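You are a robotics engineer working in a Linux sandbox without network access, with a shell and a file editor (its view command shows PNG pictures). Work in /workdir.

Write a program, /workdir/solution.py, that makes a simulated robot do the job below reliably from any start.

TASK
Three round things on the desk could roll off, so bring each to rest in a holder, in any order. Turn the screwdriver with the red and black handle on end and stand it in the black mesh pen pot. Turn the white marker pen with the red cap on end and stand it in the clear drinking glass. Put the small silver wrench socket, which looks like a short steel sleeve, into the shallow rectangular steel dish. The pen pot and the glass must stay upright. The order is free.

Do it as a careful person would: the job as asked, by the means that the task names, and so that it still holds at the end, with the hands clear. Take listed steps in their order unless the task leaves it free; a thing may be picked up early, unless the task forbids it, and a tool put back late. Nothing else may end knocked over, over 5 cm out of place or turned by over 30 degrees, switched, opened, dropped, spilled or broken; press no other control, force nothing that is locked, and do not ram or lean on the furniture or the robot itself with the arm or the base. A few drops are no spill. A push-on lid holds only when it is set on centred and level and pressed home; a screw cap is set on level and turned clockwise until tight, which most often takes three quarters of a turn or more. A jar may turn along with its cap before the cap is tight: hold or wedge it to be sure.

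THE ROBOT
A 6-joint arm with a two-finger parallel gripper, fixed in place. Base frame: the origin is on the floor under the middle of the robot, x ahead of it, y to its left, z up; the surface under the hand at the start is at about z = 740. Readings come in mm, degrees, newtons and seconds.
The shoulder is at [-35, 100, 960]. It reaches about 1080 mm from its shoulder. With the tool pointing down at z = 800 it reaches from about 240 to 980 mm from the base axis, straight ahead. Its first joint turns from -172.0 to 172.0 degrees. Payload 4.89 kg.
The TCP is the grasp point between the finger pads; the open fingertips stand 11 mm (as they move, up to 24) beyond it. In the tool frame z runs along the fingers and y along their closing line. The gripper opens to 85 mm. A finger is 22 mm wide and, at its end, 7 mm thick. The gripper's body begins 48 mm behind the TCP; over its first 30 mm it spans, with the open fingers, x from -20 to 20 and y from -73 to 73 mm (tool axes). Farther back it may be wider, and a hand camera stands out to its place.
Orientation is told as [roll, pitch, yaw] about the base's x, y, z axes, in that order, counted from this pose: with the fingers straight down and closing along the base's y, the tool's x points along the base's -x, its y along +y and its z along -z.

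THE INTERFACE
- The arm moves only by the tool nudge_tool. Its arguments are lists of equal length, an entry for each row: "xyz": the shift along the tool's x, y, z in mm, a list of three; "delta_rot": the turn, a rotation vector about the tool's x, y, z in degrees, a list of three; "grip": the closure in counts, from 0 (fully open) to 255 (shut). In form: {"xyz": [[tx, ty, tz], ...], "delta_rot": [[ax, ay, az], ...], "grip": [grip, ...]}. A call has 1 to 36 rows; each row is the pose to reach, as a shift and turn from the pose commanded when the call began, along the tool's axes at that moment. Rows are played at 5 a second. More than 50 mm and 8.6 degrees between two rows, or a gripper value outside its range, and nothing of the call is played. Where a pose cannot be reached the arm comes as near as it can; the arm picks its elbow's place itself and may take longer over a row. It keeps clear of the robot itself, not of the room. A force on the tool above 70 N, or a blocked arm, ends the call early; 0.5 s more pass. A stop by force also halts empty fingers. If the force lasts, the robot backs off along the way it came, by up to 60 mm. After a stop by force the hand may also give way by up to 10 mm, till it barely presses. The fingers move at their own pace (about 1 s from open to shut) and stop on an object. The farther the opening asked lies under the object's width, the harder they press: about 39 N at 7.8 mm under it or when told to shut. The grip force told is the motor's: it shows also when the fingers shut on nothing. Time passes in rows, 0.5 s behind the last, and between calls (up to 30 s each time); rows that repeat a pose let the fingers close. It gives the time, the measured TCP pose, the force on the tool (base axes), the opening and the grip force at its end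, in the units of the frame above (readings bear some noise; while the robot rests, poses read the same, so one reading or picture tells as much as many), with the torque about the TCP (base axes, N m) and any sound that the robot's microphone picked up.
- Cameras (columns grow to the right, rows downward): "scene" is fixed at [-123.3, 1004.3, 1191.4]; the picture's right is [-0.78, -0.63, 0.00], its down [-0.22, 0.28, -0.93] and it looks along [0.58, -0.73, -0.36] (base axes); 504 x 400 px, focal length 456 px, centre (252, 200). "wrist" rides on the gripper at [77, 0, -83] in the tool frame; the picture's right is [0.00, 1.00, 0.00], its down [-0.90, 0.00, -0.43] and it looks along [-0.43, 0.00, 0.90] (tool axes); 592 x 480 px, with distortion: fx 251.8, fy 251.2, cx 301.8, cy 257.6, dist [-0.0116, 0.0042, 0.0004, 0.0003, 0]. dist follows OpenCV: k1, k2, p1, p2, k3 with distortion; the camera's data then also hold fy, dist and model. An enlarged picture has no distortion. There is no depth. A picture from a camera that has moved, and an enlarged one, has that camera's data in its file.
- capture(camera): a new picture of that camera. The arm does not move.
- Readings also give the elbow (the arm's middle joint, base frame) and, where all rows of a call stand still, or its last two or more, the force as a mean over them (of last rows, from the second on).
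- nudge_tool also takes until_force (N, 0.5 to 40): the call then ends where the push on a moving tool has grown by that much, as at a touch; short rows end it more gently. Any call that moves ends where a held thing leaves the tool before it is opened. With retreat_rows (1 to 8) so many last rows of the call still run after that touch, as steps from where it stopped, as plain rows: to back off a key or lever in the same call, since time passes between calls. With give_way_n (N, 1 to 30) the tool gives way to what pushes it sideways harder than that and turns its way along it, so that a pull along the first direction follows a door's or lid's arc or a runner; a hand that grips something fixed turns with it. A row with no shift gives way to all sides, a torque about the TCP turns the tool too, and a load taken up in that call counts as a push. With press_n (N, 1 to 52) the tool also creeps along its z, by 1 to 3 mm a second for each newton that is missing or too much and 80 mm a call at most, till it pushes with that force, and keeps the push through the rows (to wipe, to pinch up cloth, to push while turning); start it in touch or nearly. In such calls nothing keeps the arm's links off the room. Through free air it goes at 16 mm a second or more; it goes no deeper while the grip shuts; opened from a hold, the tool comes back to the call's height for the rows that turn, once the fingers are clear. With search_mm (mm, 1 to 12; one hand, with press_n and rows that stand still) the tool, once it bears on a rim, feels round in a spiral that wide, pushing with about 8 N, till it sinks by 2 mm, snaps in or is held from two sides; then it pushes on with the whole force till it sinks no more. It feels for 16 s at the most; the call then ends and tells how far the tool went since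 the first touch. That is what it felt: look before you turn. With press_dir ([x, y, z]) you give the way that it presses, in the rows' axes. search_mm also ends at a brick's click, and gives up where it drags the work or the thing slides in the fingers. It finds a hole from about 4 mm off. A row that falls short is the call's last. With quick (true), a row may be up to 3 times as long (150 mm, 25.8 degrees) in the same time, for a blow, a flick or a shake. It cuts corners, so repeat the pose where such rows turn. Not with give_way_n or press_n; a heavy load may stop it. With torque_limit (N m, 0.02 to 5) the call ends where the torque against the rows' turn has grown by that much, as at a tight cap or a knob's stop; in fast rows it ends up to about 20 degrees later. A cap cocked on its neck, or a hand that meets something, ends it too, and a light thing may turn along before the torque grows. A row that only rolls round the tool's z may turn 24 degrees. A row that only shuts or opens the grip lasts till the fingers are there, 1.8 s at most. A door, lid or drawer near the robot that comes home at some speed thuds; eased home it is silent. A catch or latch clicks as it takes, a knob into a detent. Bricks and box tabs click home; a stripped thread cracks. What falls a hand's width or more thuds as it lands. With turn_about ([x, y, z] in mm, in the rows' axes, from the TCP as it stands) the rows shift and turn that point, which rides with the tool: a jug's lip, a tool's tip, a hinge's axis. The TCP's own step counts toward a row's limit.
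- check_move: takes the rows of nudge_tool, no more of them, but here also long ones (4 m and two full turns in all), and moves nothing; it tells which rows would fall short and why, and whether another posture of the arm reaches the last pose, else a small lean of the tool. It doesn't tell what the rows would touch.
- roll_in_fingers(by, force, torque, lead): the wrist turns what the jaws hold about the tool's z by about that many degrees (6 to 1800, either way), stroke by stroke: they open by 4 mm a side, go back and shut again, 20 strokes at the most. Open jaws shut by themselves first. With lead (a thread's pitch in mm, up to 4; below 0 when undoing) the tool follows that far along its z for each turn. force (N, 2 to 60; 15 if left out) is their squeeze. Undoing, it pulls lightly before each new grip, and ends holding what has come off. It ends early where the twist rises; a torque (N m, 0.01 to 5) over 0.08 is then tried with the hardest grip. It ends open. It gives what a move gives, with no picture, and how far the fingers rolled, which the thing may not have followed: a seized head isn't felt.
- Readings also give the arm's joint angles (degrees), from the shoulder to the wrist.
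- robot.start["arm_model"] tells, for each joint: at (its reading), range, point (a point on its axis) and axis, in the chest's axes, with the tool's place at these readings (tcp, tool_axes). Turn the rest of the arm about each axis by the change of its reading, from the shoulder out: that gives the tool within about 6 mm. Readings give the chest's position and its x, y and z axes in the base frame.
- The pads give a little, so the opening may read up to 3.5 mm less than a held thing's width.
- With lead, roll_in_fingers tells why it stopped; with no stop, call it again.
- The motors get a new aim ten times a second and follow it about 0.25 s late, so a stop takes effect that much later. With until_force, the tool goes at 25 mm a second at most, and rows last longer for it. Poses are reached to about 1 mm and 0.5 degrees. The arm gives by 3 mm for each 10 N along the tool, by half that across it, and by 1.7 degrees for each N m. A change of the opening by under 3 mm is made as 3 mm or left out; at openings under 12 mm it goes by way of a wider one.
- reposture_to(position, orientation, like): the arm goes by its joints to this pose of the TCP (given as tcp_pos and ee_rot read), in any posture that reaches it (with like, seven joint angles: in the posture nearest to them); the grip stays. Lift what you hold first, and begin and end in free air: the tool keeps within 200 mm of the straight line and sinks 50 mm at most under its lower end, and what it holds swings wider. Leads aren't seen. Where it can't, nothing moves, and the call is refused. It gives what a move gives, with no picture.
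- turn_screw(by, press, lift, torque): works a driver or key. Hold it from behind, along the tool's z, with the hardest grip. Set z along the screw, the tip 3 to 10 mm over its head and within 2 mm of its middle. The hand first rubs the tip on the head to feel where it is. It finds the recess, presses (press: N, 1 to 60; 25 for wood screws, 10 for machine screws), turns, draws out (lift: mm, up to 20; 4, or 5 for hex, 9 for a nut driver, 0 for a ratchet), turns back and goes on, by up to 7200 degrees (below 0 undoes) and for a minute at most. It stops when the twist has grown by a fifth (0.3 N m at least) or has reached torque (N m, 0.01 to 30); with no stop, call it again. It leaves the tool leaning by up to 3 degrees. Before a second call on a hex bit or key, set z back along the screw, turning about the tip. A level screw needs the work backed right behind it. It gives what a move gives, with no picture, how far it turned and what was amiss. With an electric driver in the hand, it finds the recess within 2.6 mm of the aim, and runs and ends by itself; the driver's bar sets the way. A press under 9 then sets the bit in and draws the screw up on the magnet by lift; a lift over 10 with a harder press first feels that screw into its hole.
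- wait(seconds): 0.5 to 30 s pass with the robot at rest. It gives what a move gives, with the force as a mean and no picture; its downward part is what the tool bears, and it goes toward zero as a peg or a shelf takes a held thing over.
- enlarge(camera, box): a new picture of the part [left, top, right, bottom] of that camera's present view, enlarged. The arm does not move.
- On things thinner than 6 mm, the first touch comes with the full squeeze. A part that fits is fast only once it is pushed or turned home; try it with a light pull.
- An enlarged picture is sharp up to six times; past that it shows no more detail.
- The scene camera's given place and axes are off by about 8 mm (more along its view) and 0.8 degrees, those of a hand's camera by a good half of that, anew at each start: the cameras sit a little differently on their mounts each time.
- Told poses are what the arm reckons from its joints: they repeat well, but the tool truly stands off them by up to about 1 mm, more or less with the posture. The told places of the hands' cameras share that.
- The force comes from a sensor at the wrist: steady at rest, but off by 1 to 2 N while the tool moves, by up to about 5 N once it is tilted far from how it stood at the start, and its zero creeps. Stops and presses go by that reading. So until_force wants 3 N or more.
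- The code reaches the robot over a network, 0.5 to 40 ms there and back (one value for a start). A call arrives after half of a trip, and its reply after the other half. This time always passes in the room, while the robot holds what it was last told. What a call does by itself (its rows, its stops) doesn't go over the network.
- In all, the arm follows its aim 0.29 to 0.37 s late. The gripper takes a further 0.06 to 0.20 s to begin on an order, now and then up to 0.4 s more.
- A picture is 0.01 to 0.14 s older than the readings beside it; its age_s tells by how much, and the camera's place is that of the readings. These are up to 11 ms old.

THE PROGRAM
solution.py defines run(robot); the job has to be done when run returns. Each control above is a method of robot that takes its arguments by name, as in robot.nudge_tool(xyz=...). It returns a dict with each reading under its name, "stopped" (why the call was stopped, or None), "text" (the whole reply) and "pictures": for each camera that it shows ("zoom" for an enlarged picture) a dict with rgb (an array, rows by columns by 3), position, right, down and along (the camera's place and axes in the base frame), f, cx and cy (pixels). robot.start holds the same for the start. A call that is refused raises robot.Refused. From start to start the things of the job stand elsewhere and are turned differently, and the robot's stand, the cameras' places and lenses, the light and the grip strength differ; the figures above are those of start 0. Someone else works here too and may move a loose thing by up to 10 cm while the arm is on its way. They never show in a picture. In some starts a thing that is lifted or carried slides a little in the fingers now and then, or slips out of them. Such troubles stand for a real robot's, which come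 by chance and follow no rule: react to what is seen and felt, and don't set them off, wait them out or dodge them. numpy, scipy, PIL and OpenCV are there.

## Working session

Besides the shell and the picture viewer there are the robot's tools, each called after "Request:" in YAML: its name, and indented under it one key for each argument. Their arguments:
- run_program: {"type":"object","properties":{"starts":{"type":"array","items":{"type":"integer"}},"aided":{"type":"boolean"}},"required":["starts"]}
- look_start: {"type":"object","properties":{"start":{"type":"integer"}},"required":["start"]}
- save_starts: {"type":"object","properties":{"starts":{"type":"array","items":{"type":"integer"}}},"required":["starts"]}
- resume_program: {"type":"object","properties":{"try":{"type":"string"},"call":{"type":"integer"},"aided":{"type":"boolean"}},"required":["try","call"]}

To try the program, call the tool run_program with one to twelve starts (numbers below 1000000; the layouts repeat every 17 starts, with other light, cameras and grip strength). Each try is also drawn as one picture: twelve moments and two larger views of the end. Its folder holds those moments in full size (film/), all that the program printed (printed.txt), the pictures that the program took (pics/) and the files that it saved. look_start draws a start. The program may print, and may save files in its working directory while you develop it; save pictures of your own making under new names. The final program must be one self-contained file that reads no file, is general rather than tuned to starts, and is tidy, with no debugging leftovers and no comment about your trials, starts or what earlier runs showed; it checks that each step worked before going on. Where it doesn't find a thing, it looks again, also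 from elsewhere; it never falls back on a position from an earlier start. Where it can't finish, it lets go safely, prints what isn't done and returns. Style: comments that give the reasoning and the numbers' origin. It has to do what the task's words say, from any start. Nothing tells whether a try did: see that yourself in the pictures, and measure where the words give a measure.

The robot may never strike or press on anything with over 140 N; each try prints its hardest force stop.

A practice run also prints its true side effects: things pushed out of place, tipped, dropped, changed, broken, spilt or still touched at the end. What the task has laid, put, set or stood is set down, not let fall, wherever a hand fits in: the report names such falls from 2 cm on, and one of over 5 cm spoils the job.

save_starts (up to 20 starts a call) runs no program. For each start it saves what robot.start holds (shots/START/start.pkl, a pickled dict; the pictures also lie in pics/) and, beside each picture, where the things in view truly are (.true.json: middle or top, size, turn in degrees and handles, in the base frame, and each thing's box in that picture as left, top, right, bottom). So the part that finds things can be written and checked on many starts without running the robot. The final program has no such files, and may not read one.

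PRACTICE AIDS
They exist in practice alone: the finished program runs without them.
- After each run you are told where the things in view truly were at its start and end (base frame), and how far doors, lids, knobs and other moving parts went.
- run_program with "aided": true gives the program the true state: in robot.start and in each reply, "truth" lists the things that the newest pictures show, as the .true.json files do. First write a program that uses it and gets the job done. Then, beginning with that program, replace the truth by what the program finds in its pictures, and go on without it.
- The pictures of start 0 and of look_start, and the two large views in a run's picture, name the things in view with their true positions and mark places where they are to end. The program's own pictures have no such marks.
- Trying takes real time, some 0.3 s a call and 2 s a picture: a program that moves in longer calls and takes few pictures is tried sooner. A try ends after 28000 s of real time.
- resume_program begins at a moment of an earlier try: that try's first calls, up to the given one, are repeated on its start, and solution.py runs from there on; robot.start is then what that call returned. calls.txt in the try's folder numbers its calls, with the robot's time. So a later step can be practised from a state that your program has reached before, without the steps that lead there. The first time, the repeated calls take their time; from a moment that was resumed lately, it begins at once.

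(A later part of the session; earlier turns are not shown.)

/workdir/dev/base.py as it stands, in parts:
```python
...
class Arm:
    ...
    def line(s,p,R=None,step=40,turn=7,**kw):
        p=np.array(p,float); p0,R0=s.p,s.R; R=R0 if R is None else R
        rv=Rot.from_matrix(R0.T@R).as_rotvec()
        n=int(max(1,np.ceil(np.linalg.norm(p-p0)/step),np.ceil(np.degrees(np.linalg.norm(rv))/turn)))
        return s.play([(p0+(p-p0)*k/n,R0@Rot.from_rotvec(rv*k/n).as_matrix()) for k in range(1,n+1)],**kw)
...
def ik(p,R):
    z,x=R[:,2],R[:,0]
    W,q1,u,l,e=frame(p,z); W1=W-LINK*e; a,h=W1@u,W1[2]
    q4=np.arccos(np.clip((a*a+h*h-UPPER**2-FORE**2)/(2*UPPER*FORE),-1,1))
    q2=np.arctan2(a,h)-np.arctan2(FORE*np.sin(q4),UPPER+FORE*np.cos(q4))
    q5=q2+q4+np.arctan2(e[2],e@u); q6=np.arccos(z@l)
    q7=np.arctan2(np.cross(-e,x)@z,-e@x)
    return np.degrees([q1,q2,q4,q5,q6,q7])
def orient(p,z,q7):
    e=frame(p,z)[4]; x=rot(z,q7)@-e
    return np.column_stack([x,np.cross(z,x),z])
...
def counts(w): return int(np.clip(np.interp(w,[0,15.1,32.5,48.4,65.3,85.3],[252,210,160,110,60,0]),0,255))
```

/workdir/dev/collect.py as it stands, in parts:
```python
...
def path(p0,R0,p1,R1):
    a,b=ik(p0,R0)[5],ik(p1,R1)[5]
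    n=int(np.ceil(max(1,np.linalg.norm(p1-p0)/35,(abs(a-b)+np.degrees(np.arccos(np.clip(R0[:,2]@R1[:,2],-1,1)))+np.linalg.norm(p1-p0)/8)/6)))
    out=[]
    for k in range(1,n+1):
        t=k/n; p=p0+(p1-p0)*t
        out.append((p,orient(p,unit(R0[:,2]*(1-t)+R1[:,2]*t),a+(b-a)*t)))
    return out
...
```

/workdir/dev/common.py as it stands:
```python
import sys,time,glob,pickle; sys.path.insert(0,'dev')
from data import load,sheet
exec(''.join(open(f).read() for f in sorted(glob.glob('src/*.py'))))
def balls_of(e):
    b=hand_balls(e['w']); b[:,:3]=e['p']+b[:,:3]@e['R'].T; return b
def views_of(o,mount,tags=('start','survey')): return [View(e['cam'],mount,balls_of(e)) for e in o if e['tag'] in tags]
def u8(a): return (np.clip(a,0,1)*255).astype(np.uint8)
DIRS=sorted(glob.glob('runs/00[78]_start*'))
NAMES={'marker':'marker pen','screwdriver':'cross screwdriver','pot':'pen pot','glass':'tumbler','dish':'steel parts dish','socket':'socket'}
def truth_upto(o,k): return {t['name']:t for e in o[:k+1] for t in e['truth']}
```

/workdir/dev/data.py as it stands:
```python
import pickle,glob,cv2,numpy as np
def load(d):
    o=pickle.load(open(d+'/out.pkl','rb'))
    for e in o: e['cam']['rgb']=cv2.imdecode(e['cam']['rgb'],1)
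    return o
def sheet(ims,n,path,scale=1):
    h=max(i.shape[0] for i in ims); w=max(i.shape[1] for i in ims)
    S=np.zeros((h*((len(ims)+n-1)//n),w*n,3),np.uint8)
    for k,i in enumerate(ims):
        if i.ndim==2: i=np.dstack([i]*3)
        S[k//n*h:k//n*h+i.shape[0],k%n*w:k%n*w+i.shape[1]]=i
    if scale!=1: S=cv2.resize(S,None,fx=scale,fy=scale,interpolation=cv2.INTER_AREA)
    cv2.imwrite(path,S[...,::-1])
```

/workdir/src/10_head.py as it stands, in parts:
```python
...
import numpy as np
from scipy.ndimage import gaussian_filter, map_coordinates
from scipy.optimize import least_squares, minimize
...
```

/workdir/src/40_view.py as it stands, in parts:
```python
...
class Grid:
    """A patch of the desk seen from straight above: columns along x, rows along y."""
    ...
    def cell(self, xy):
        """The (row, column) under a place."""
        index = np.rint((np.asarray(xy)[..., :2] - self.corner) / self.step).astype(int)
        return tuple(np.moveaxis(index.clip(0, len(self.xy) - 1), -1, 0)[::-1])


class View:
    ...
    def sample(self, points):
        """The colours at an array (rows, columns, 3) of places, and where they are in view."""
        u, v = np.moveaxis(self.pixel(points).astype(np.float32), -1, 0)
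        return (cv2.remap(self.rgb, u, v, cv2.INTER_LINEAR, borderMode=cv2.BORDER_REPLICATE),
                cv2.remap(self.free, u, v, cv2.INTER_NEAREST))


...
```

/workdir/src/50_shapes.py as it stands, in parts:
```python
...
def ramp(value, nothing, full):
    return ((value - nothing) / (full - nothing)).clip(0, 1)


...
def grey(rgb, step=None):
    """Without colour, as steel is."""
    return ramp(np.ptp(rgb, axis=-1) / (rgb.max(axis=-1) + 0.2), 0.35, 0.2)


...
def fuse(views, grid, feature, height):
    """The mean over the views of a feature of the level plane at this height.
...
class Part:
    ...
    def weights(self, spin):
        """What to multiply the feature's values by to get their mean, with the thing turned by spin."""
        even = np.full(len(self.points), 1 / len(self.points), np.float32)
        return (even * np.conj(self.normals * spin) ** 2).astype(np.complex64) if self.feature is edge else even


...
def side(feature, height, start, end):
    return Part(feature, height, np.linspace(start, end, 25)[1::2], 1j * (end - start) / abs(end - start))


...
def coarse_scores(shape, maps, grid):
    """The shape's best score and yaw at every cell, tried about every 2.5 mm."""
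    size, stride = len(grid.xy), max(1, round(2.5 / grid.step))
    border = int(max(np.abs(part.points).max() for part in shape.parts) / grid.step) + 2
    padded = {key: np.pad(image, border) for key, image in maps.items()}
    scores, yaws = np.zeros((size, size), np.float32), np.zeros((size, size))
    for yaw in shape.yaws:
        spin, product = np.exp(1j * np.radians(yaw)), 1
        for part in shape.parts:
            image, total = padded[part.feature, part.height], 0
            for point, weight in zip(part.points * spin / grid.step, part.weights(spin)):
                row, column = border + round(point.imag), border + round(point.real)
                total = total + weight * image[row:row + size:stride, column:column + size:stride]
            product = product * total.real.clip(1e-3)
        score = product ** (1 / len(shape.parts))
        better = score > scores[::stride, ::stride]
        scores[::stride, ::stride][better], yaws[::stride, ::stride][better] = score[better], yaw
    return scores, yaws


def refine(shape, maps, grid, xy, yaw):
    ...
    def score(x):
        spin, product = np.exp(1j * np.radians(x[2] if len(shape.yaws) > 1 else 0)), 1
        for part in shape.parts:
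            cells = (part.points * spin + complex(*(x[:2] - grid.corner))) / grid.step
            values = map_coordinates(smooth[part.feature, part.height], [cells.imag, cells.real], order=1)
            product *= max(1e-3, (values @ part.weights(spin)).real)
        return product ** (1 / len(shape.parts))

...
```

View /workdir/pics/s.png

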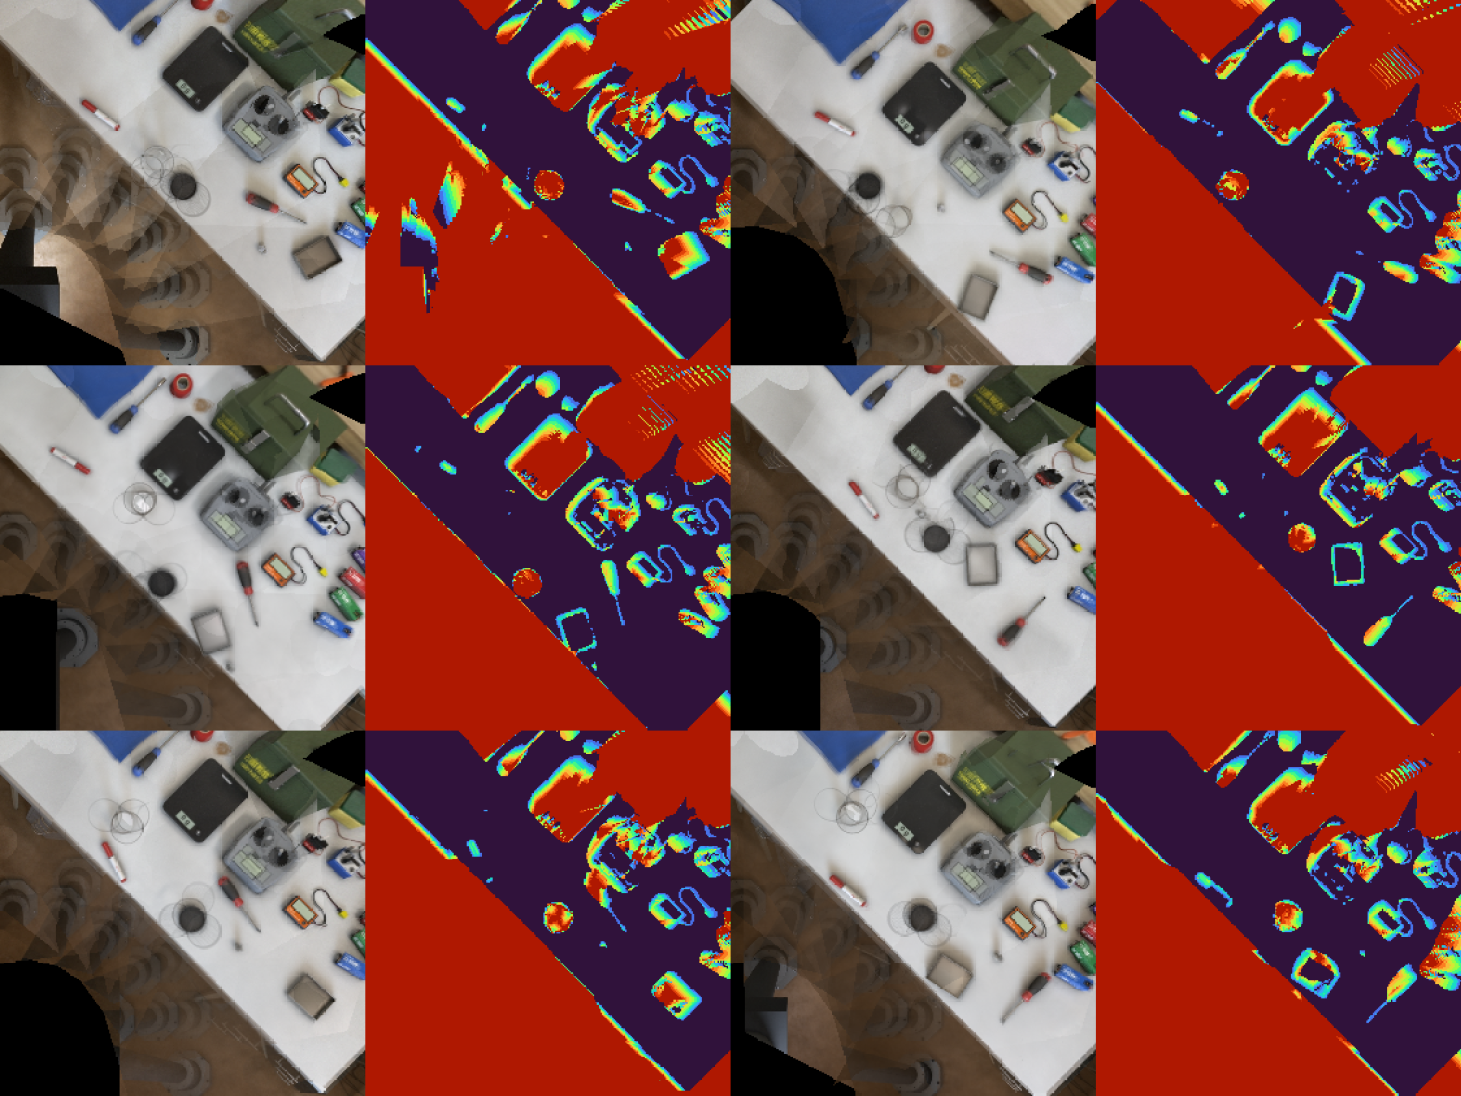

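```bash
cd /workdir && cat > src/60_desk.py <<'E'
# ---------------------------------------------------------------- the map of the desk

def bare(rgb, step=None):
    return ramp(rgb.min(axis=-1), 0.66, 0.8) * grey(rgb)


def carve(views, grid):
    """The desk's outline, and how high things may stand in each cell.

    Wherever bare desk is seen through a place, that place is empty. What is left
    encloses the things, with some to spare on top. Nothing near the work is over 100 high.
    """
    _, labels, stats, _ = cv2.connectedComponentsWithStats((fuse(views, grid, bare, 0) > 0.6).astype(np.uint8))
    top = (labels == 1 + stats[1:, cv2.CC_STAT_AREA].argmax()).astype(np.uint8)
    outline = cv2.fillConvexPoly(np.zeros_like(top), cv2.convexHull(cv2.findNonZero(top)), 1)
    heights, standing = np.zeros(top.shape), binary_erosion(outline, iterations=3)
    for level in range(4, 100, 8):
        solid = fuse(views, grid, bare, level) < 0.35
        standing &= binary_fill_holes(binary_closing(solid & standing, iterations=2))
        heights[standing] = level + 4
    return outline > 0, heights


E
sed -i 's/^from scipy.ndimage import gaussian_filter, map_coordinates/from scipy.ndimage import binary_closing, binary_erosion, binary_fill_holes, gaussian_filter, map_coordinates/' src/10_head.py
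cat > dev/v8.py <<'E'
exec(open('dev/common.py').read())
C=pickle.load(open('dev/cal2.pkl','rb')); ims=[]
for d in DIRS:
    o=load(d); V=views_of(o,C[d]); g=Grid((600,420),560,4.0); t=time.time()
    O,H=carve(V,g)
    im=cv2.applyColorMap(u8(H/110),cv2.COLORMAP_TURBO); im[~O]//=3
    ims+= [im[::-1,:,::-1]]
print(time.time()-t)
sheet(ims,6,'pics/s.png',1.)
E
python dev/v8.py
```

```text
2.728990077972412
```

View /workdir/pics/s.png

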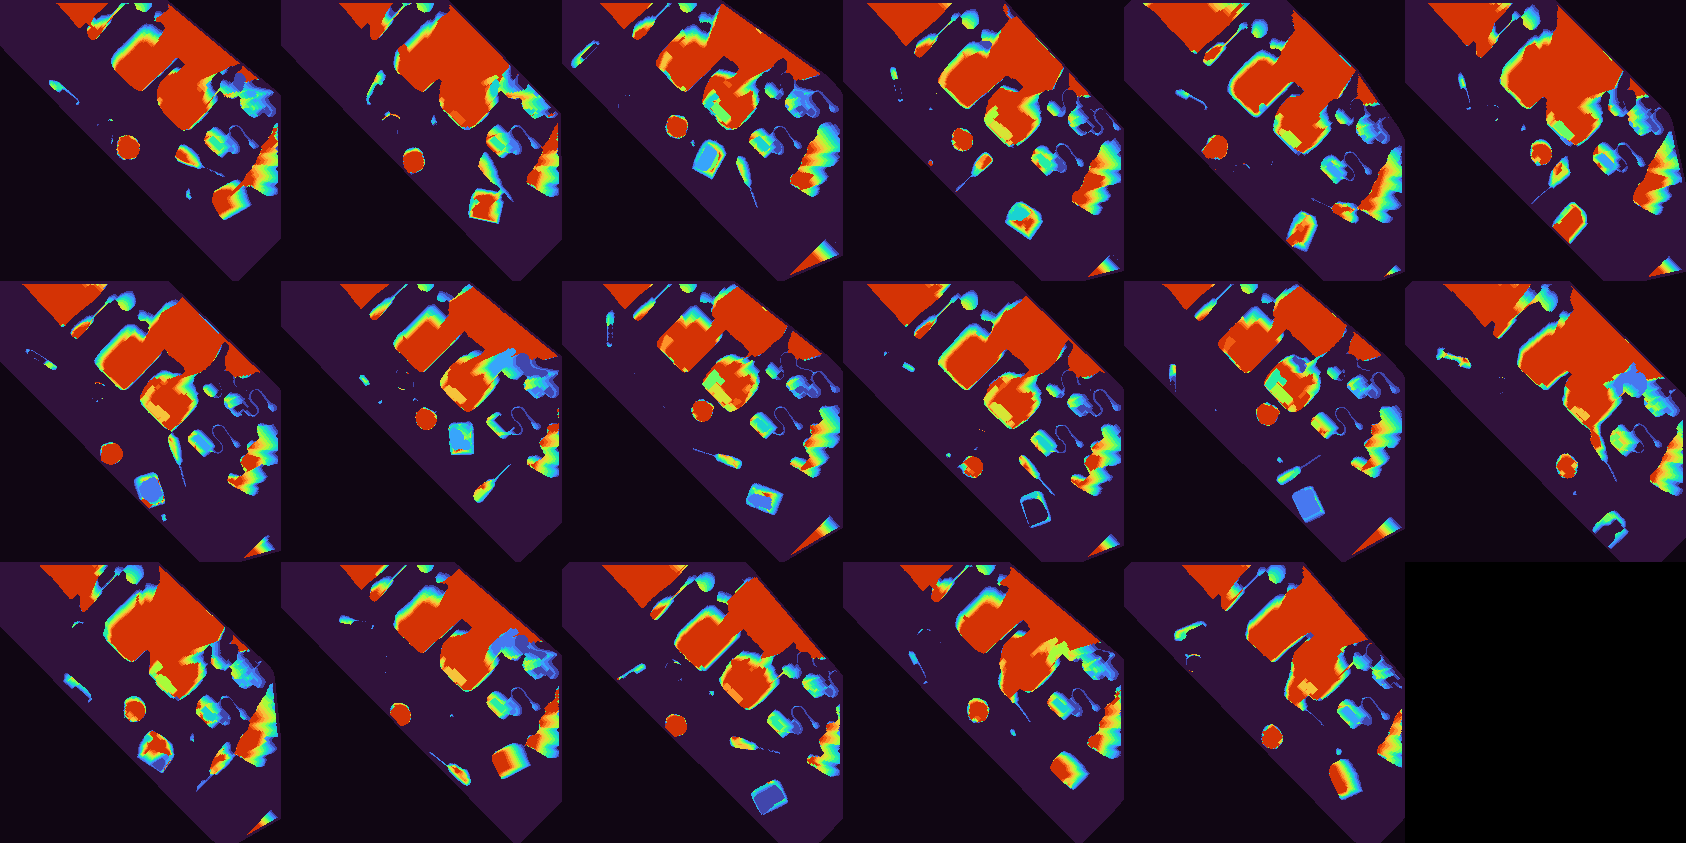

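```bash
cd /workdir && cat > dev/v9.py <<'E'
exec(open('dev/common.py').read())
from scipy.ndimage import median_filter
C=pickle.load(open('dev/cal2.pkl','rb')); ims=[]
def carve(views, grid):
    open_desk=fuse(views, grid, bare, 0)
    _, labels, stats, _ = cv2.connectedComponentsWithStats((open_desk > 0.6).astype(np.uint8))
    top = (labels == 1 + stats[1:, cv2.CC_STAT_AREA].argmax()).astype(np.uint8)
    outline = cv2.fillConvexPoly(np.zeros_like(top), cv2.convexHull(cv2.findNonZero(top)), 1)
    levels=np.arange(0,130,5); costs=[]
    for level in levels:
        P=grid.at(level); S=[v.sample(P) for v in views]
        w=np.array([s[1]/((P-v.eye)**2).sum(-1).astype(np.float32)**2 for s,v in zip(S,views)]); w/=w.sum(0)+1e-20
        c=np.log(np.array([s[0] for s in S])+.15)
        mean=(c*w[...,None]).sum(0)
        costs.append(cv2.GaussianBlur((np.abs(c-mean).mean(-1).clip(0,.3)*w).sum(0),(0,0),2.0)+level*1e-4)
    H=median_filter(levels[np.argmin(costs,0)],5)
    solid=binary_fill_holes((open_desk<.35)&binary_erosion(outline,iterations=3))
    return outline>0,H*solid
for d in DIRS[::2]+[DIRS[15]]:
    o=load(d); V=views_of(o,C[d]); g=Grid((650,450),450,3.0); t=time.time()
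    O,H=carve(V,g)
    im=cv2.applyColorMap(u8(H/130),cv2.COLORMAP_TURBO); im[~O]//=3
    ims+= [im[::-1,:,::-1]]
print(time.time()-t)
sheet(ims,5,'pics/s.png',1.1)
E
python dev/v9.py
```

```text
3.046457290649414
```

View /workdir/pics/s.png

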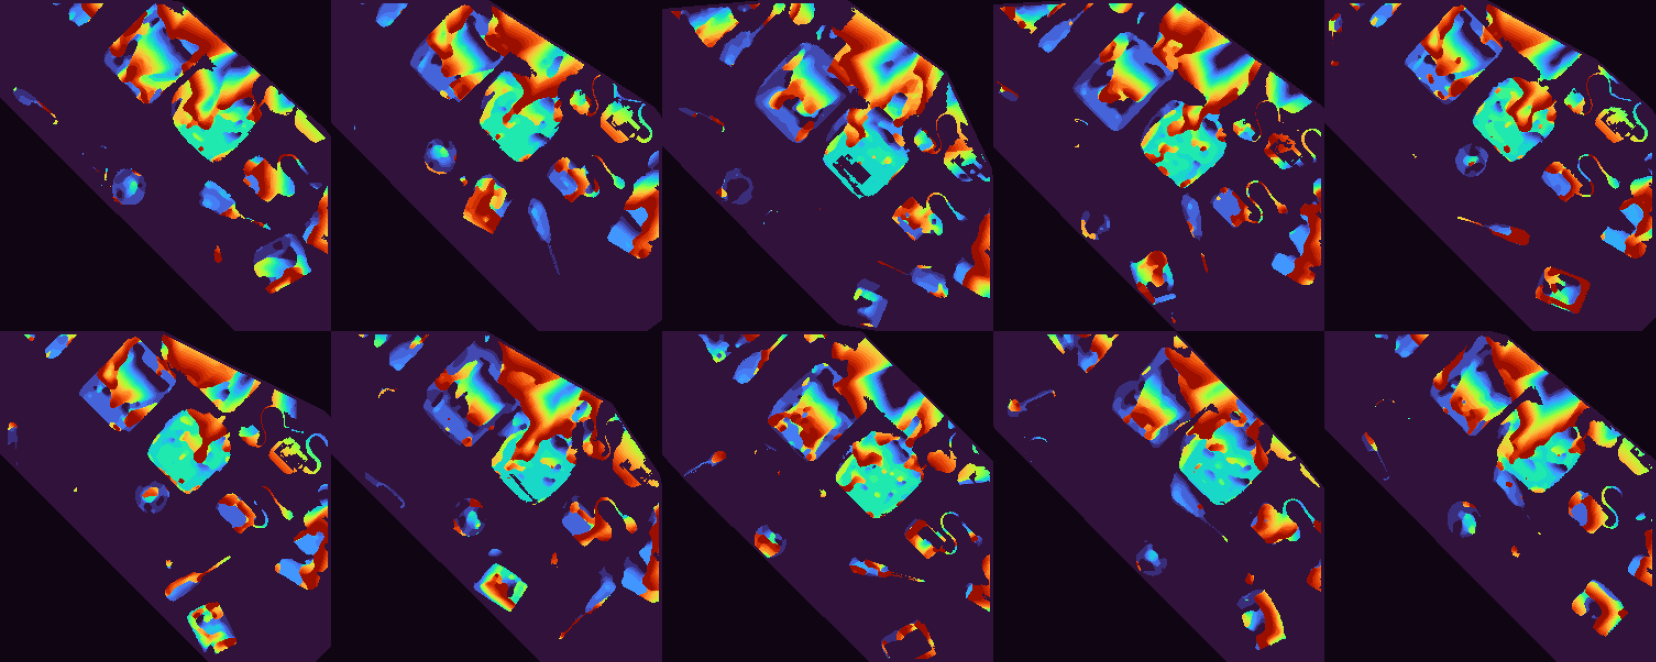

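```bash
cd /workdir && python - <<'E'
s=open('dev/v9.py').read()
s=s.replace("costs.append(cv2.GaussianBlur((np.abs(c-mean).mean(-1).clip(0,.3)*w).sum(0),(0,0),2.0)+level*1e-4)",
"b=np.array([bare(s[0]) for s in S]); costs.append(cv2.GaussianBlur(((np.abs(c-mean).mean(-1).clip(0,.3)+.25*b*min(1,level/10))*w).sum(0),(0,0),2.0)+level*1e-3)")
s=s.replace("1/((P","1/((P").replace("**2 for s,v","**1 for s,v")
open('dev/v9.py','w').write(s)
E
python dev/v9.py
```

```text
6.592153072357178
```

View /workdir/pics/s.png

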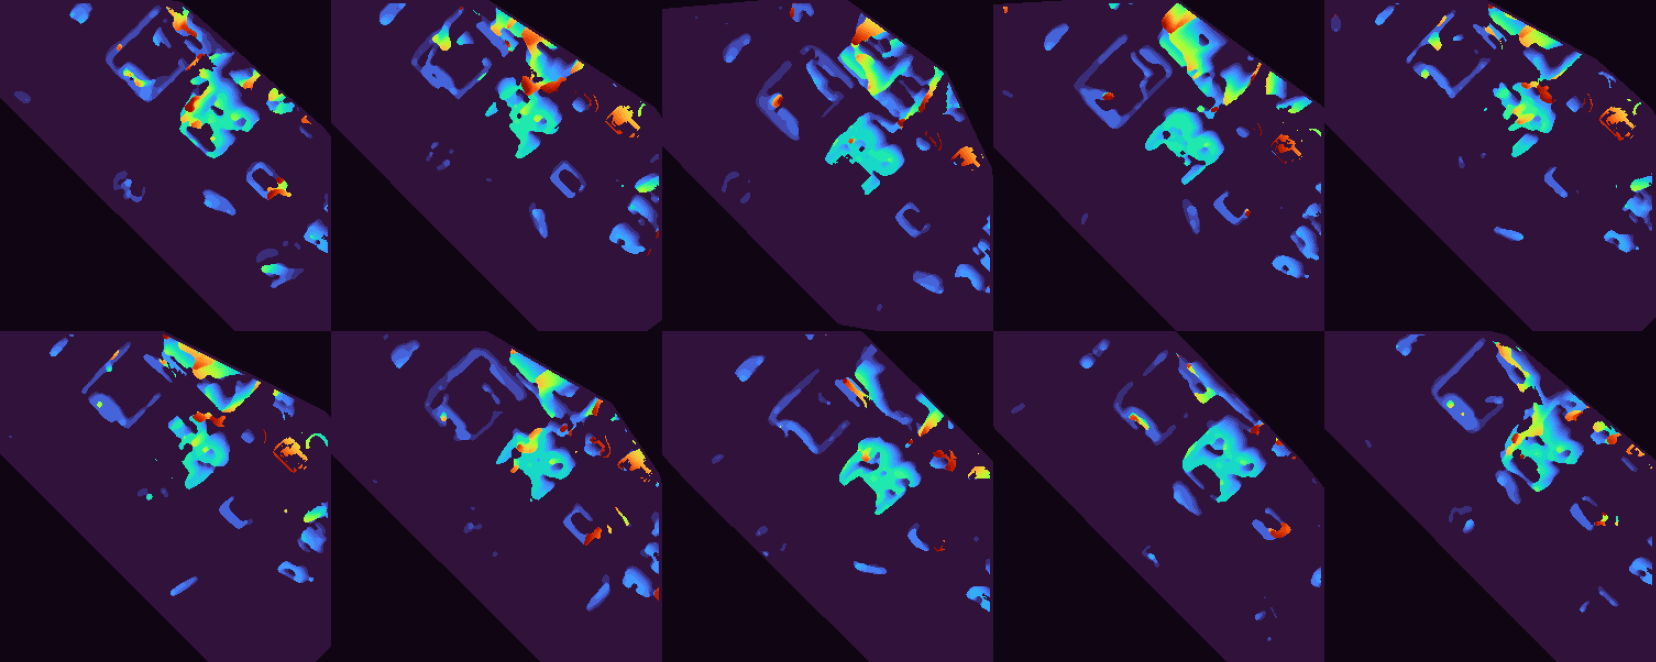

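```bash
cd /workdir
python - <<'E'
import pickle,glob,numpy as np
s=pickle.load(open('shots/3/start.pkl','rb'))
print({k:v for k,v in s.items() if k not in('pictures','text')})
for k in range(17):
    s=pickle.load(open(f'shots/{k}/start.pkl','rb')); print(k,s['tcp_pos'],s['ee_rot'],s['chest position'])
import sys; sys.path.insert(0,'dev')
for d in sorted(glob.glob('runs/00[78]_start*')):
    o=pickle.load(open(d+'/out.pkl','rb')); P={}
    for k,e in enumerate(o):
        for t in e['truth']:
            c=np.array(t['centre'],float)
            if t['name'] in P and np.linalg.norm(c-P[t['name']][0])>8:
                j=P[t['name']][1]; print(d[-2:],t['name'],P[t['name']][0],c,'between',o[j]['tag'],o[j]['p'],o[k]['tag'],e['p'])
            P[t['name']]=c,k
E
```

```text
{'stopped': None, 'clock': 0.0, 'tcp_pos': [156.1, 499.7, 1105.0], 'ee_rot': [0.0, -0.1, 0.1], 'wrist_force': [0.0, 0.0, 0.0], 'ft_torque': [0.0, 0.0, 0.0], 'grip_width': 85.3, 'finger_force': 0.0, 'joint angles': [63.9, 0.1, 0.0, 95.5, 95.6, 90.1, 63.7], 'elbow': [54.1, 4.0, 1385.1], 'chest position': [0.0, -0.0, 960.0], 'chest axes': [[1.0, 0.0, 0.0], [0.0, 1.0, 0.0], [0.0, 0.0, 1.0]], 'arm_model': {'at': [63.87, 0.06, 0.0, 95.52, 95.64, 90.06, 63.75], 'range': [[-170.0, 170.0], [-95.0, 112.0], [0.0, 0.0], [2.0, 164.0], [-66.0, 273.0], [-170.0, 170.0], [-175.0, 175.0]], 'point': [[60.0, 0.0, 0.0], [-63.9, 60.8, 0.0], [-63.9, 60.8, 0.0], [53.9, 3.5, 425.0], [225.8, 353.8, 386.9], [111.7, 409.7, 386.9], [155.9, 499.5, 286.9]], 'axis': [[0.0, 0.0, 1.0], [-0.8978, 0.4404, 0.0], [0.0, 0.0, 0.0], [-0.8978, 0.4404, 0.0], [0.8978, -0.4404, 0.0], [-0.4404, -0.8978, -0.0009], [0.0014, 0.0004, -1.0]], 'slides': [False, False, False, False, False, False, False], 'tcp': [156.1, 499.6, 144.9], 'tool_axes': [[-1.0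, -0.0021, -0.0014], [-0.0021, 1.0, 0.0004], [0.0014, 0.0004, -1.0]]}}
0 [367.9, 473.5, 1106.2] [0.1, -0.1, 0.0] [-0.0, -0.2, 959.9]
1 [612.8, 14.8, 1102.3] [0.0, 0.0, 0.0] [0.0, 0.1, 960.0]
2 [382.3, 451.2, 1052.7] [-0.1, 0.1, 0.0] [-0.0, 0.1, 960.1]
3 [156.1, 499.7, 1105.0] [0.0, -0.1, 0.1] [0.0, -0.0, 960.0]
4 [371.6, 306.8, 1114.5] [0.1, 0.0, 0.0] [0.1, 0.0, 960.0]
5 [568.2, 209.5, 1069.4] [0.0, 0.0, 0.0] [0.1, -0.1, 960.0]
6 [362.5, 525.5, 1084.0] [0.1, 0.0, 0.0] [0.1, -0.0, 960.1]
7 [506.4, 322.9, 1068.9] [0.0, 0.1, 0.1] [0.1, -0.2, 960.1]
8 [408.4, 439.5, 1126.5] [0.1, 0.1, -0.1] [-0.1, -0.2, 959.9]
9 [560.3, -13.8, 1089.6] [0.0, 0.0, 0.0] [-0.1, 0.1, 960.2]
10 [507.3, 392.2, 1122.5] [0.0, 0.0, 0.0] [-0.0, -0.0, 960.0]
11 [525.1, 196.0, 1054.3] [0.0, 0.0, 0.0] [-0.1, -0.0, 960.0]
12 [282.0, 484.4, 1151.6] [0.0, 0.0, 0.0] [0.1, -0.1, 960.1]
13 [517.6, 85.1, 1084.9] [0.1, 0.0, 0.0] [-0.1, -0.1, 960.1]
14 [276.0, 342.0, 1146.5] [0.0, 0.0, 0.0] [0.0, -0.1, 960.1]
15 [575.5, 277.6, 1075.9] [0.0, 0.0, 0.0] [-0.2, 0.0, 960.2]
16 [420.7, 275.1, 1068.1] [0.0, 0.0, 0.0] [-0.0, 0.0, 960.2]
17 three-cell battery pack [1077.  235.  754.] [1153.  360.  754.] between near steel parts dish [914.5 158.8 929.9] near steel parts dish [914.5 158.8 929.9]
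17 three-cell battery pack [1153.  360.  754.] [1077.  235.  754.] between near steel parts dish [914.5 158.8 929.9] zoom steel parts dish [914.5 158.8 929.9]
17 three-cell battery pack [1077.  235.  754.] [1153.  360.  754.] between zoom steel parts dish [914.5 158.8 929.9] zoom steel parts dish [914.5 158.8 929.9]
17 three-cell battery pack [1153.  360.  754.] [1077.  235.  754.] between zoom steel parts dish [914.5 158.8 929.9] near cross screwdriver [795.2 295.9 900.4]
18 three-cell battery pack [1077.  235.  754.] [1153.  360.  754.] between near steel parts dish [808.3 133.1 928.2] near steel parts dish [808.3 133.1 928.2]
18 three-cell battery pack [1153.  360.  754.] [1077.  235.  754.] between near steel parts dish [808.3 133.1 928.2] zoom steel parts dish [808.3 133.1 928.2]
18 three-cell battery pack [1077.  235.  754.] [1153.  360.  754.] between zoom steel parts dish [808.3 133.1 928.2] zoom steel parts dish [808.3 133.1 928.2]
18 three-cell battery pack [1153.  360.  754.] [1077.  235.  754.] between zoom steel parts dish [808.3 133.1 928.2] near cross screwdriver [853.8 235.7 900.5]
18 three-cell battery pack [1077.  235.  754.] [1153.  360.  754.] between near cross screwdriver [853.8 235.7 900.5] near cross screwdriver [853.8 235.7 900.5]
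18 three-cell battery pack [1153.  360.  754.] [1077.  235.  754.] between near cross screwdriver [853.8 235.7 900.5] zoom cross screwdriver [853.8 235.7 900.5]
18 three-cell battery pack [1077.  235.  754.] [1153.  360.  754.] between zoom cross screwdriver [853.8 235.7 900.5] zoom cross screwdriver [853.8 235.7 900.5]
19 three-cell battery pack [1007.  236.  754.] [1082.  361.  754.] between survey [ 814.   202.  1010.8] survey [ 814.   202.  1010.8]
19 three-cell battery pack [1082.  361.  754.] [1007.  236.  754.] between survey [ 814.   202.  1010.8] survey [ 837.   -68.2 1011.6]
20 three-cell battery pack [1007.  164.  754.] [1082.  290.  754.] between survey [ 812.9  201.  1010.6] survey [ 812.9  201.  1010.6]
20 three-cell battery pack [1082.  290.  754.] [1007.  164.  754.] between survey [ 812.9  201.  1010.6] survey [ 837.3  -67.9 1010.7]
21 three-cell battery pack [1042.  130.  754.] [1118.  255.  754.] between near cross screwdriver [828.1 134.  899.5] near cross screwdriver [828.1 134.  899.5]
21 three-cell battery pack [1118.  255.  754.] [1042.  130.  754.] between near cross screwdriver [828.1 134.  899.5] zoom cross screwdriver [828.1 134.  899.5]
21 three-cell battery pack [1042.  130.  754.] [1118.  255.  754.] between zoom cross screwdriver [828.1 134.  899.5] zoom cross screwdriver [828.1 134.  899.5]
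22 three-cell battery pack [1007.  164.  754.] [1082.  290.  754.] between survey [ 813.1  201.3 1012. ] survey [ 813.1  201.3 1012. ]
22 three-cell battery pack [1082.  290.  754.] [1007.  164.  754.] between survey [ 813.1  201.3 1012. ] survey [ 836.7  -67.3 1010.3]
23 three-cell battery pack [1007.  164.  754.] [1082.  290.  754.] between survey [ 812.7  201.  1011. ] survey [ 812.7  201.  1011. ]
23 three-cell battery pack [1082.  290.  754.] [1007.  164.  754.] between survey [ 812.7  201.  1011. ] survey [ 838.4  -67.4 1011. ]
24 three-cell battery pack [1077.  235.  754.] [1153.  360.  754.] between near cross screwdriver [838.3 166.6 900.6] near cross screwdriver [838.3 166.6 900.6]
24 three-cell battery pack [1153.  360.  754.] [1077.  235.  754.] between near cross screwdriver [838.3 166.6 900.6] zoom cross screwdriver [838.3 166.6 900.6]
24 three-cell battery pack [1077.  235.  754.] [1153.  360.  754.] between zoom cross screwdriver [838.3 166.6 900.6] zoom cross screwdriver [838.3 166.6 900.6]
24 pen pot [619. 427. 789.] [641. 474. 789.] between zoom cross screwdriver [838.3 166.6 900.6] near socket [539.1 468.1 899.7]
25 three-cell battery pack [1007.  236.  754.] [1082.  361.  754.] between survey [ 812.8  201.8 1010.2] survey [ 812.8  201.8 1010.2]
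25 three-cell battery pack [1082.  361.  754.] [1007.  236.  754.] between survey [ 812.8  201.8 1010.2] survey [ 836.1  -68.  1010.9]
25 three-cell battery pack [1007.  236.  754.] [1082.  361.  754.] between near steel parts dish [796.4 103.  929.8] near steel parts dish [796.4 103.  929.8]
25 three-cell battery pack [1082.  361.  754.] [1007.  236.  754.] between near steel parts dish [796.4 103.  929.8] zoom steel parts dish [796.4 103.  929.8]
25 three-cell battery pack [1007.  236.  754.] [1082.  361.  754.] between zoom steel parts dish [796.4 103.  929.8] zoom steel parts dish [796.4 103.  929.8]
26 three-cell battery pack [1007.  164.  754.] [1082.  290.  754.] between survey [ 813.4  201.9 1009.7] survey [ 813.4  201.9 1009.7]
26 three-cell battery pack [1082.  290.  754.] [1007.  164.  754.] between survey [ 813.4  201.9 1009.7] survey [ 835.3  -67.9 1010.9]
26 three-cell battery pack [1007.  164.  754.] [1082.  290.  754.] between near steel parts dish [758.9  62.  929.1] near steel parts dish [758.9  62.  929.1]
26 three-cell battery pack [1082.  290.  754.] [1007.  164.  754.] between near steel parts dish [758.9  62.  929.1] zoom steel parts dish [758.9  62.  929.1]
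26 three-cell battery pack [1007.  164.  754.] [1082.  290.  754.] between zoom steel parts dish [758.9  62.  929.1] zoom steel parts dish [758.9  62.  929.1]
26 three-cell battery pack [1082.  290.  754.] [1007.  164.  754.] between zoom steel parts dish [758.9  62.  929.1] near cross screwdriver [768.4 187.3 900.2]
26 three-cell battery pack [1007.  164.  754.] [1082.  290.  754.] between near cross screwdriver [768.4 187.3 900.2] near cross screwdriver [768.4 187.3 900.2]
26 three-cell battery pack [1082.  290.  754.] [1007.  164.  754.] between near cross screwdriver [768.4 187.3 900.2] zoom cross screwdriver [768.4 187.3 900.2]
26 pen pot [556. 238. 789.] [574. 191. 789.] between zoom cross screwdriver [768.4 187.3 900.2] near socket [419.1 254.7 899.2]
27 three-cell battery pack [1007.  235.  754.] [1082.  360.  754.] between survey [ 812.6  200.9 1009.6] survey [ 812.6  200.9 1009.6]
27 three-cell battery pack [1082.  360.  754.] [1007.  235.  754.] between survey [ 812.6  200.9 1009.6] survey [ 836.4  -66.8 1011.8]
29 three-cell battery pack [1042.  200.  754.] [1118.  325.  754.] between near cross screwdriver [842.7 127.4 898.7] near cross screwdriver [842.7 127.4 898.7]
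29 three-cell battery pack [1118.  325.  754.] [1042.  200.  754.] between near cross screwdriver [842.7 127.4 898.7] zoom cross screwdriver [842.7 127.4 898.7]
29 three-cell battery pack [1042.  200.  754.] [1118.  325.  754.] between zoom cross screwdriver [842.7 127.4 898.7] zoom cross screwdriver [842.7 127.4 898.7]
29 three-cell battery pack [1118.  325.  754.] [1042.  200.  754.] between zoom cross screwdriver [842.7 127.4 898.7] near socket [762.3 247.9 900.2]
30 three-cell battery pack [1077.  236.  754.] [1153.  361.  754.] between near steel parts dish [905.  169.4 928.2] near steel parts dish [905.  169.4 928.2]
30 three-cell battery pack [1153.  361.  754.] [1077.  236.  754.] between near steel parts dish [905.  169.4 928.2] zoom steel parts dish [905.  169.4 928.2]
30 three-cell battery pack [1077.  236.  754.] [1153.  361.  754.] between zoom steel parts dish [905.  169.4 928.2] zoom steel parts dish [905.  169.4 928.2]
30 three-cell battery pack [1153.  361.  754.] [1077.  236.  754.] between zoom steel parts dish [905.  169.4 928.2] near cross screwdriver [663.3 145.5 900.2]
32 three-cell battery pack [1077.  236.  754.] [1153.  361.  754.] between near steel parts dish [896.1 135.7 930.6] near steel parts dish [896.1 135.7 930.6]
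32 three-cell battery pack [1153.  361.  754.] [1077.  236.  754.] between near steel parts dish [896.1 135.7 930.6] zoom steel parts dish [896.1 135.7 930.6]
32 three-cell battery pack [1077.  236.  754.] [1153.  361.  754.] between zoom steel parts dish [896.1 135.7 930.6] zoom steel parts dish [896.1 135.7 930.6]
33 three-cell battery pack [1113.  200.  754.] [1188.  325.  754.] between near steel parts dish [875.6  96.  929.5] near steel parts dish [875.6  96.  929.5]
33 three-cell battery pack [1188.  325.  754.] [1113.  200.  754.] between near steel parts dish [875.6  96.  929.5] zoom steel parts dish [875.6  96.  929.5]
33 three-cell battery pack [1113.  200.  754.] [1188.  325.  754.] between zoom steel parts dish [875.6  96.  929.5] zoom steel parts dish [875.6  96.  929.5]
33 three-cell battery pack [1188.  325.  754.] [1113.  200.  754.] between zoom steel parts dish [875.6  96.  929.5] near socket [848.5 208.  899. ]
```

```bash
cd /workdir && cat > src/10_head.py <<'E'
"""Put a socket into a dish, stand a marker in a glass and a screwdriver in a pen pot.

The hand camera sweeps the desk; the sweep also tells how the camera sits on its
mount. Each thing is looked at afresh just before it is gripped, each holder just
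before it is used, and the result after every release. Hand poses are chosen for
reach and for room, against a model of the hand and a map of the desk.

Units are mm, degrees and newtons; places are in the base frame unless told otherwise.
A pose is a 4 x 4 matrix, and most functions take whole stacks of them.
"""
from dataclasses import dataclass, replace
from itertools import product

import cv2
import numpy as np
from scipy.ndimage import binary_erosion, gaussian_filter, grey_erosion, map_coordinates
from scipy.optimize import least_squares, minimize
from scipy.spatial import cKDTree
from scipy.spatial.transform import Rotation

X, Y, UP = np.eye(3)
DESK = 740.0        # height of the desk top, from the robot's description


class Setback(Exception):
    """A step did not work out, and the job has to be taken up again by looking."""


# ---------------------------------------------------------------- geometry

def unit(v):
    return v / np.linalg.norm(v, axis=-1, keepdims=True)


def dot(a, b):
    return (a * b).sum(axis=-1)


def heading(degrees):
    """The level unit vector at this angle from the base's x."""
    return np.array([np.cos(np.radians(degrees)), np.sin(np.radians(degrees)), 0.0])


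def pose_of(place, axes=np.eye(3)):
    pose = np.zeros((*np.broadcast_shapes(np.shape(place)[:-1], axes.shape[:-2]), 4, 4))
    pose[..., :3, :3], pose[..., :3, 3], pose[..., 3, 3] = axes, place, 1
    return pose


def place_of(pose):
    return pose[..., :3, 3]


def shift(x=0.0, y=0.0, z=0.0):
    return pose_of([x, y, z])


def turn(axis, degrees):
    return pose_of(np.zeros(3), Rotation.from_rotvec(np.multiply.outer(degrees, axis), degrees=True).as_matrix())


def carried(pose, balls):
    """Balls (x, y, z, radius), given in the frame of a pose, as seen from outside it."""
    centres = balls[:, :3] @ np.swapaxes(pose[..., :3, :3], -1, -2) + place_of(pose)[..., None, :]
    return np.concatenate([centres, np.broadcast_to(balls[:, 3:], (*centres.shape[:-1], 1))], axis=-1)


E
cat > src/20_arm.py <<'E'
# ---------------------------------------------------------------- the arm

# From the robot's arm model: where the first two joint axes cross, how far the wrist
# stands beside the arm's plane, and the lengths from joint to joint and on to the TCP.
SHOULDER = np.array([60.0, 0.0, 960.0])
ASIDE, UPPER_ARM, FOREARM, LINK, TOOL = 134, 425, 392, 100, 242
# Elbow, wrist bend and roll: their ranges, less the ends where the arm is stretched,
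# folded onto itself or has two wrist axes in line.
JOINTS_LOW, JOINTS_HIGH = np.array([14, 25, -172]), np.array([145, 155, 172])


def wrist_of(place, z):
    """The wrist's centre, the normal of the arm's plane and the direction of the short wrist link."""
    centre = place - TOOL * z
    x, y, _ = np.moveaxis(centre - SHOULDER, -1, 0)
    swing = np.arctan2(y, x) - np.arcsin(ASIDE / np.maximum(np.hypot(x, y), ASIDE))
    normal = np.stack([-np.sin(swing), np.cos(swing), 0 * swing], axis=-1)
    return centre, normal, unit(np.cross(z, normal))


def joints(pose):
    """The angles of the three joints that limit this job: elbow, wrist bend and roll."""
    x, z = pose[..., :3, 0], pose[..., :3, 2]
    centre, normal, link = wrist_of(place_of(pose), z)
    span = centre - LINK * link - ASIDE * normal - SHOULDER
    elbow = np.arccos(((dot(span, span) - UPPER_ARM ** 2 - FOREARM ** 2) / (2 * UPPER_ARM * FOREARM)).clip(-1, 1))
    roll = np.arctan2(dot(np.cross(x, link), z), -dot(x, link))
    return np.degrees(np.stack([elbow, np.arccos(dot(z, normal)), roll], axis=-1))


def slack(pose):
    """How far the joints are from their nearest limits; below zero, the pose can't be taken."""
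    angles = joints(pose)
    return np.minimum(angles - JOINTS_LOW, JOINTS_HIGH - angles).min(axis=-1)


def aimed(place, z, roll):
    """The pose with the tool along z and the last joint at roll; at 0 the camera is on the arm's side."""
    x = -wrist_of(place, z)[2]
    return pose_of(place, np.stack([x, np.cross(z, x), z], axis=-1)) @ turn(UP, roll)


def between(start, goal, step=30):
    """Poses along a straight line. The roll is taken from the joint, so it never winds past its stop."""
    rolls = joints(np.array([start, goal]))[:, 2]
    length = np.linalg.norm(place_of(goal - start))
    tilt = np.degrees(np.arccos(np.clip(start[:3, 2] @ goal[:3, 2], -1, 1)))
    # The arm's own swing turns the tool as well; 6 degrees a row keeps well under the 8.6 allowed.
    rows = int(max(length / step, (np.ptp(rolls) + tilt + length / 7) / 6)) + 1
    share = np.linspace(0, 1, rows + 1)[1:]
    mixed = start + share[:, None, None] * (goal - start)
    return aimed(place_of(mixed), unit(mixed[:, :3, 2]), np.interp(share, [0, 1], rolls))


def raised(pose, height):
    """The pose lifted to at least this height over the desk, and drawn in where that is out of reach."""
    lifted = shift(z=max(0, DESK + height - pose[2, 3])) @ pose
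    inward = shift(*unit((SHOULDER - place_of(pose)) * [1, 1, 0]) * 4)
    while lifted[2, 3] > pose[2, 3] and joints(lifted)[0] <= JOINTS_LOW[0]:
        lifted = inward @ lifted
    return lifted


def arm_balls(pose):
    """The wrist housings and the forearm's end as balls; their sizes are from the scene picture."""
    z = pose[..., :3, 2]
    centre, normal, link = wrist_of(place_of(pose), z)
    joint = centre - LINK * link
    centres = np.stack([centre, joint, joint - ASIDE / 2 * normal, joint - ASIDE * normal], axis=-2)
    return np.concatenate([centres, np.full((*centres.shape[:-1], 1), 62.0)], axis=-1)


class Arm:
    """Moves in absolute poses, on top of the robot's relative rows."""

    def __init__(self, robot):
        self.robot, self.reading, self.closure = robot, robot.start, 0

    @property
    def pose(self):
        axes = Rotation.from_euler("xyz", self.reading["ee_rot"], degrees=True).as_matrix() * [-1, 1, -1]
        return pose_of(self.reading["tcp_pos"], axes)

    @property
    def opening(self):
        return self.reading["grip_width"]

    def play(self, poses, **stops):
        """Go through the poses; gives the reason if the robot stopped on the way."""
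        for first in range(0, len(poses), 28):       # under half a turn in one call
            rows = np.linalg.inv(self.pose) @ poses[first:first + 28]
            self.reading = self.robot.nudge_tool(
                xyz=place_of(rows).tolist(), grip=[self.closure] * len(rows),
                delta_rot=Rotation.from_matrix(rows[:, :3, :3]).as_rotvec(degrees=True).tolist(), **stops)
            if self.reading["stopped"]:
                return self.reading["stopped"]
        return None

    def follow(self, poses):
        stopped = self.play(poses)
        if stopped or np.linalg.norm(place_of(self.pose - poses[-1])) > 10:
            raise Setback(f"a move ended early ({stopped})")

    def go(self, goal, step=30):
        self.follow(between(self.pose, goal, step))

    def feel(self, goal, step=4):
        """Move slowly and stop at a touch, the lightest that the sensor tells; gives the way left to go."""
        self.play(between(self.pose, goal, step), until_force=4)
        return np.linalg.norm(place_of(self.pose - goal))

    def set_opening(self, opening):
        """The table holds openings that were read at these counts."""
        self.closure = int(np.interp(opening, [0, 15.1, 32.5, 48.4, 65.3, 85], [255, 210, 160, 110, 60, 0]))
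        self.play(self.pose[None])


E
python - <<'E'
s=open('src/50_shapes.py').read()
s=s.replace("spin, product = np.exp(1j * np.radians(yaw)), 1","spin, score = np.exp(1j * np.radians(yaw)), 1")
s=s.replace("""            product = product * total.real.clip(1e-3)
        score = product ** (1 / len(shape.parts))
""","""            score = score * total.real.clip(1e-3) ** (1 / len(shape.parts))
""")
s=s.replace("""        spin, product = np.exp(1j * np.radians(x[2] if len(shape.yaws) > 1 else 0)), 1""","""        spin, total = np.exp(1j * np.radians(x[2] if len(shape.yaws) > 1 else 0)), 1""")
s=s.replace("""            product *= max(1e-3, (values @ part.weights(spin)).real)
        return product ** (1 / len(shape.parts))""","""            total *= max(1e-3, (values @ part.weights(spin)).real)
        return total ** (1 / len(shape.parts))""")
open('src/50_shapes.py','w').write(s)
E
cat > dev/t_kin.py <<'E'
exec(open('dev/common.py').read())
import base
rng=np.random.default_rng(0)
for k in range(3):
    p=np.array([600,300,900])+rng.normal(size=3)*60; z=unit(np.array([0,0,-1])+rng.normal(size=3)*.4); r=rng.uniform(-170,170)
    P=aimed(p,z,r); print(np.abs(P[:3,:3]-base.orient(p,z,r)).max(), joints(P), base.ik(p,P[:3,:3])[[2,4,5]])
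Q=aimed(np.array([300,600,900.]),unit(np.array([.3,.5,-.3])),-100); B=between(P,Q); print(len(B),np.abs(B[-1]-Q).max(), max(np.degrees(Rotation.from_matrix((np.linalg.inv(B[:-1])@B[1:])[:,:3,:3]).magnitude())))
E
python dev/t_kin.py
```

```text
1.1102230246251565e-16 [ 91.68201049 104.09515131  36.25616376] [ 91.68201049 104.09515131  36.25616376]
2.220446049250313e-16 [  90.19641552   88.15110255 -158.5809044 ] [  90.19641552   88.15110255 -158.5809044 ]
1.1102230246251565e-16 [ 111.49697091   73.32797939 -160.37131181] [ 111.49697091   73.32797939 -160.37131181]
30 5.551115123125783e-17 2.245472622159632
```

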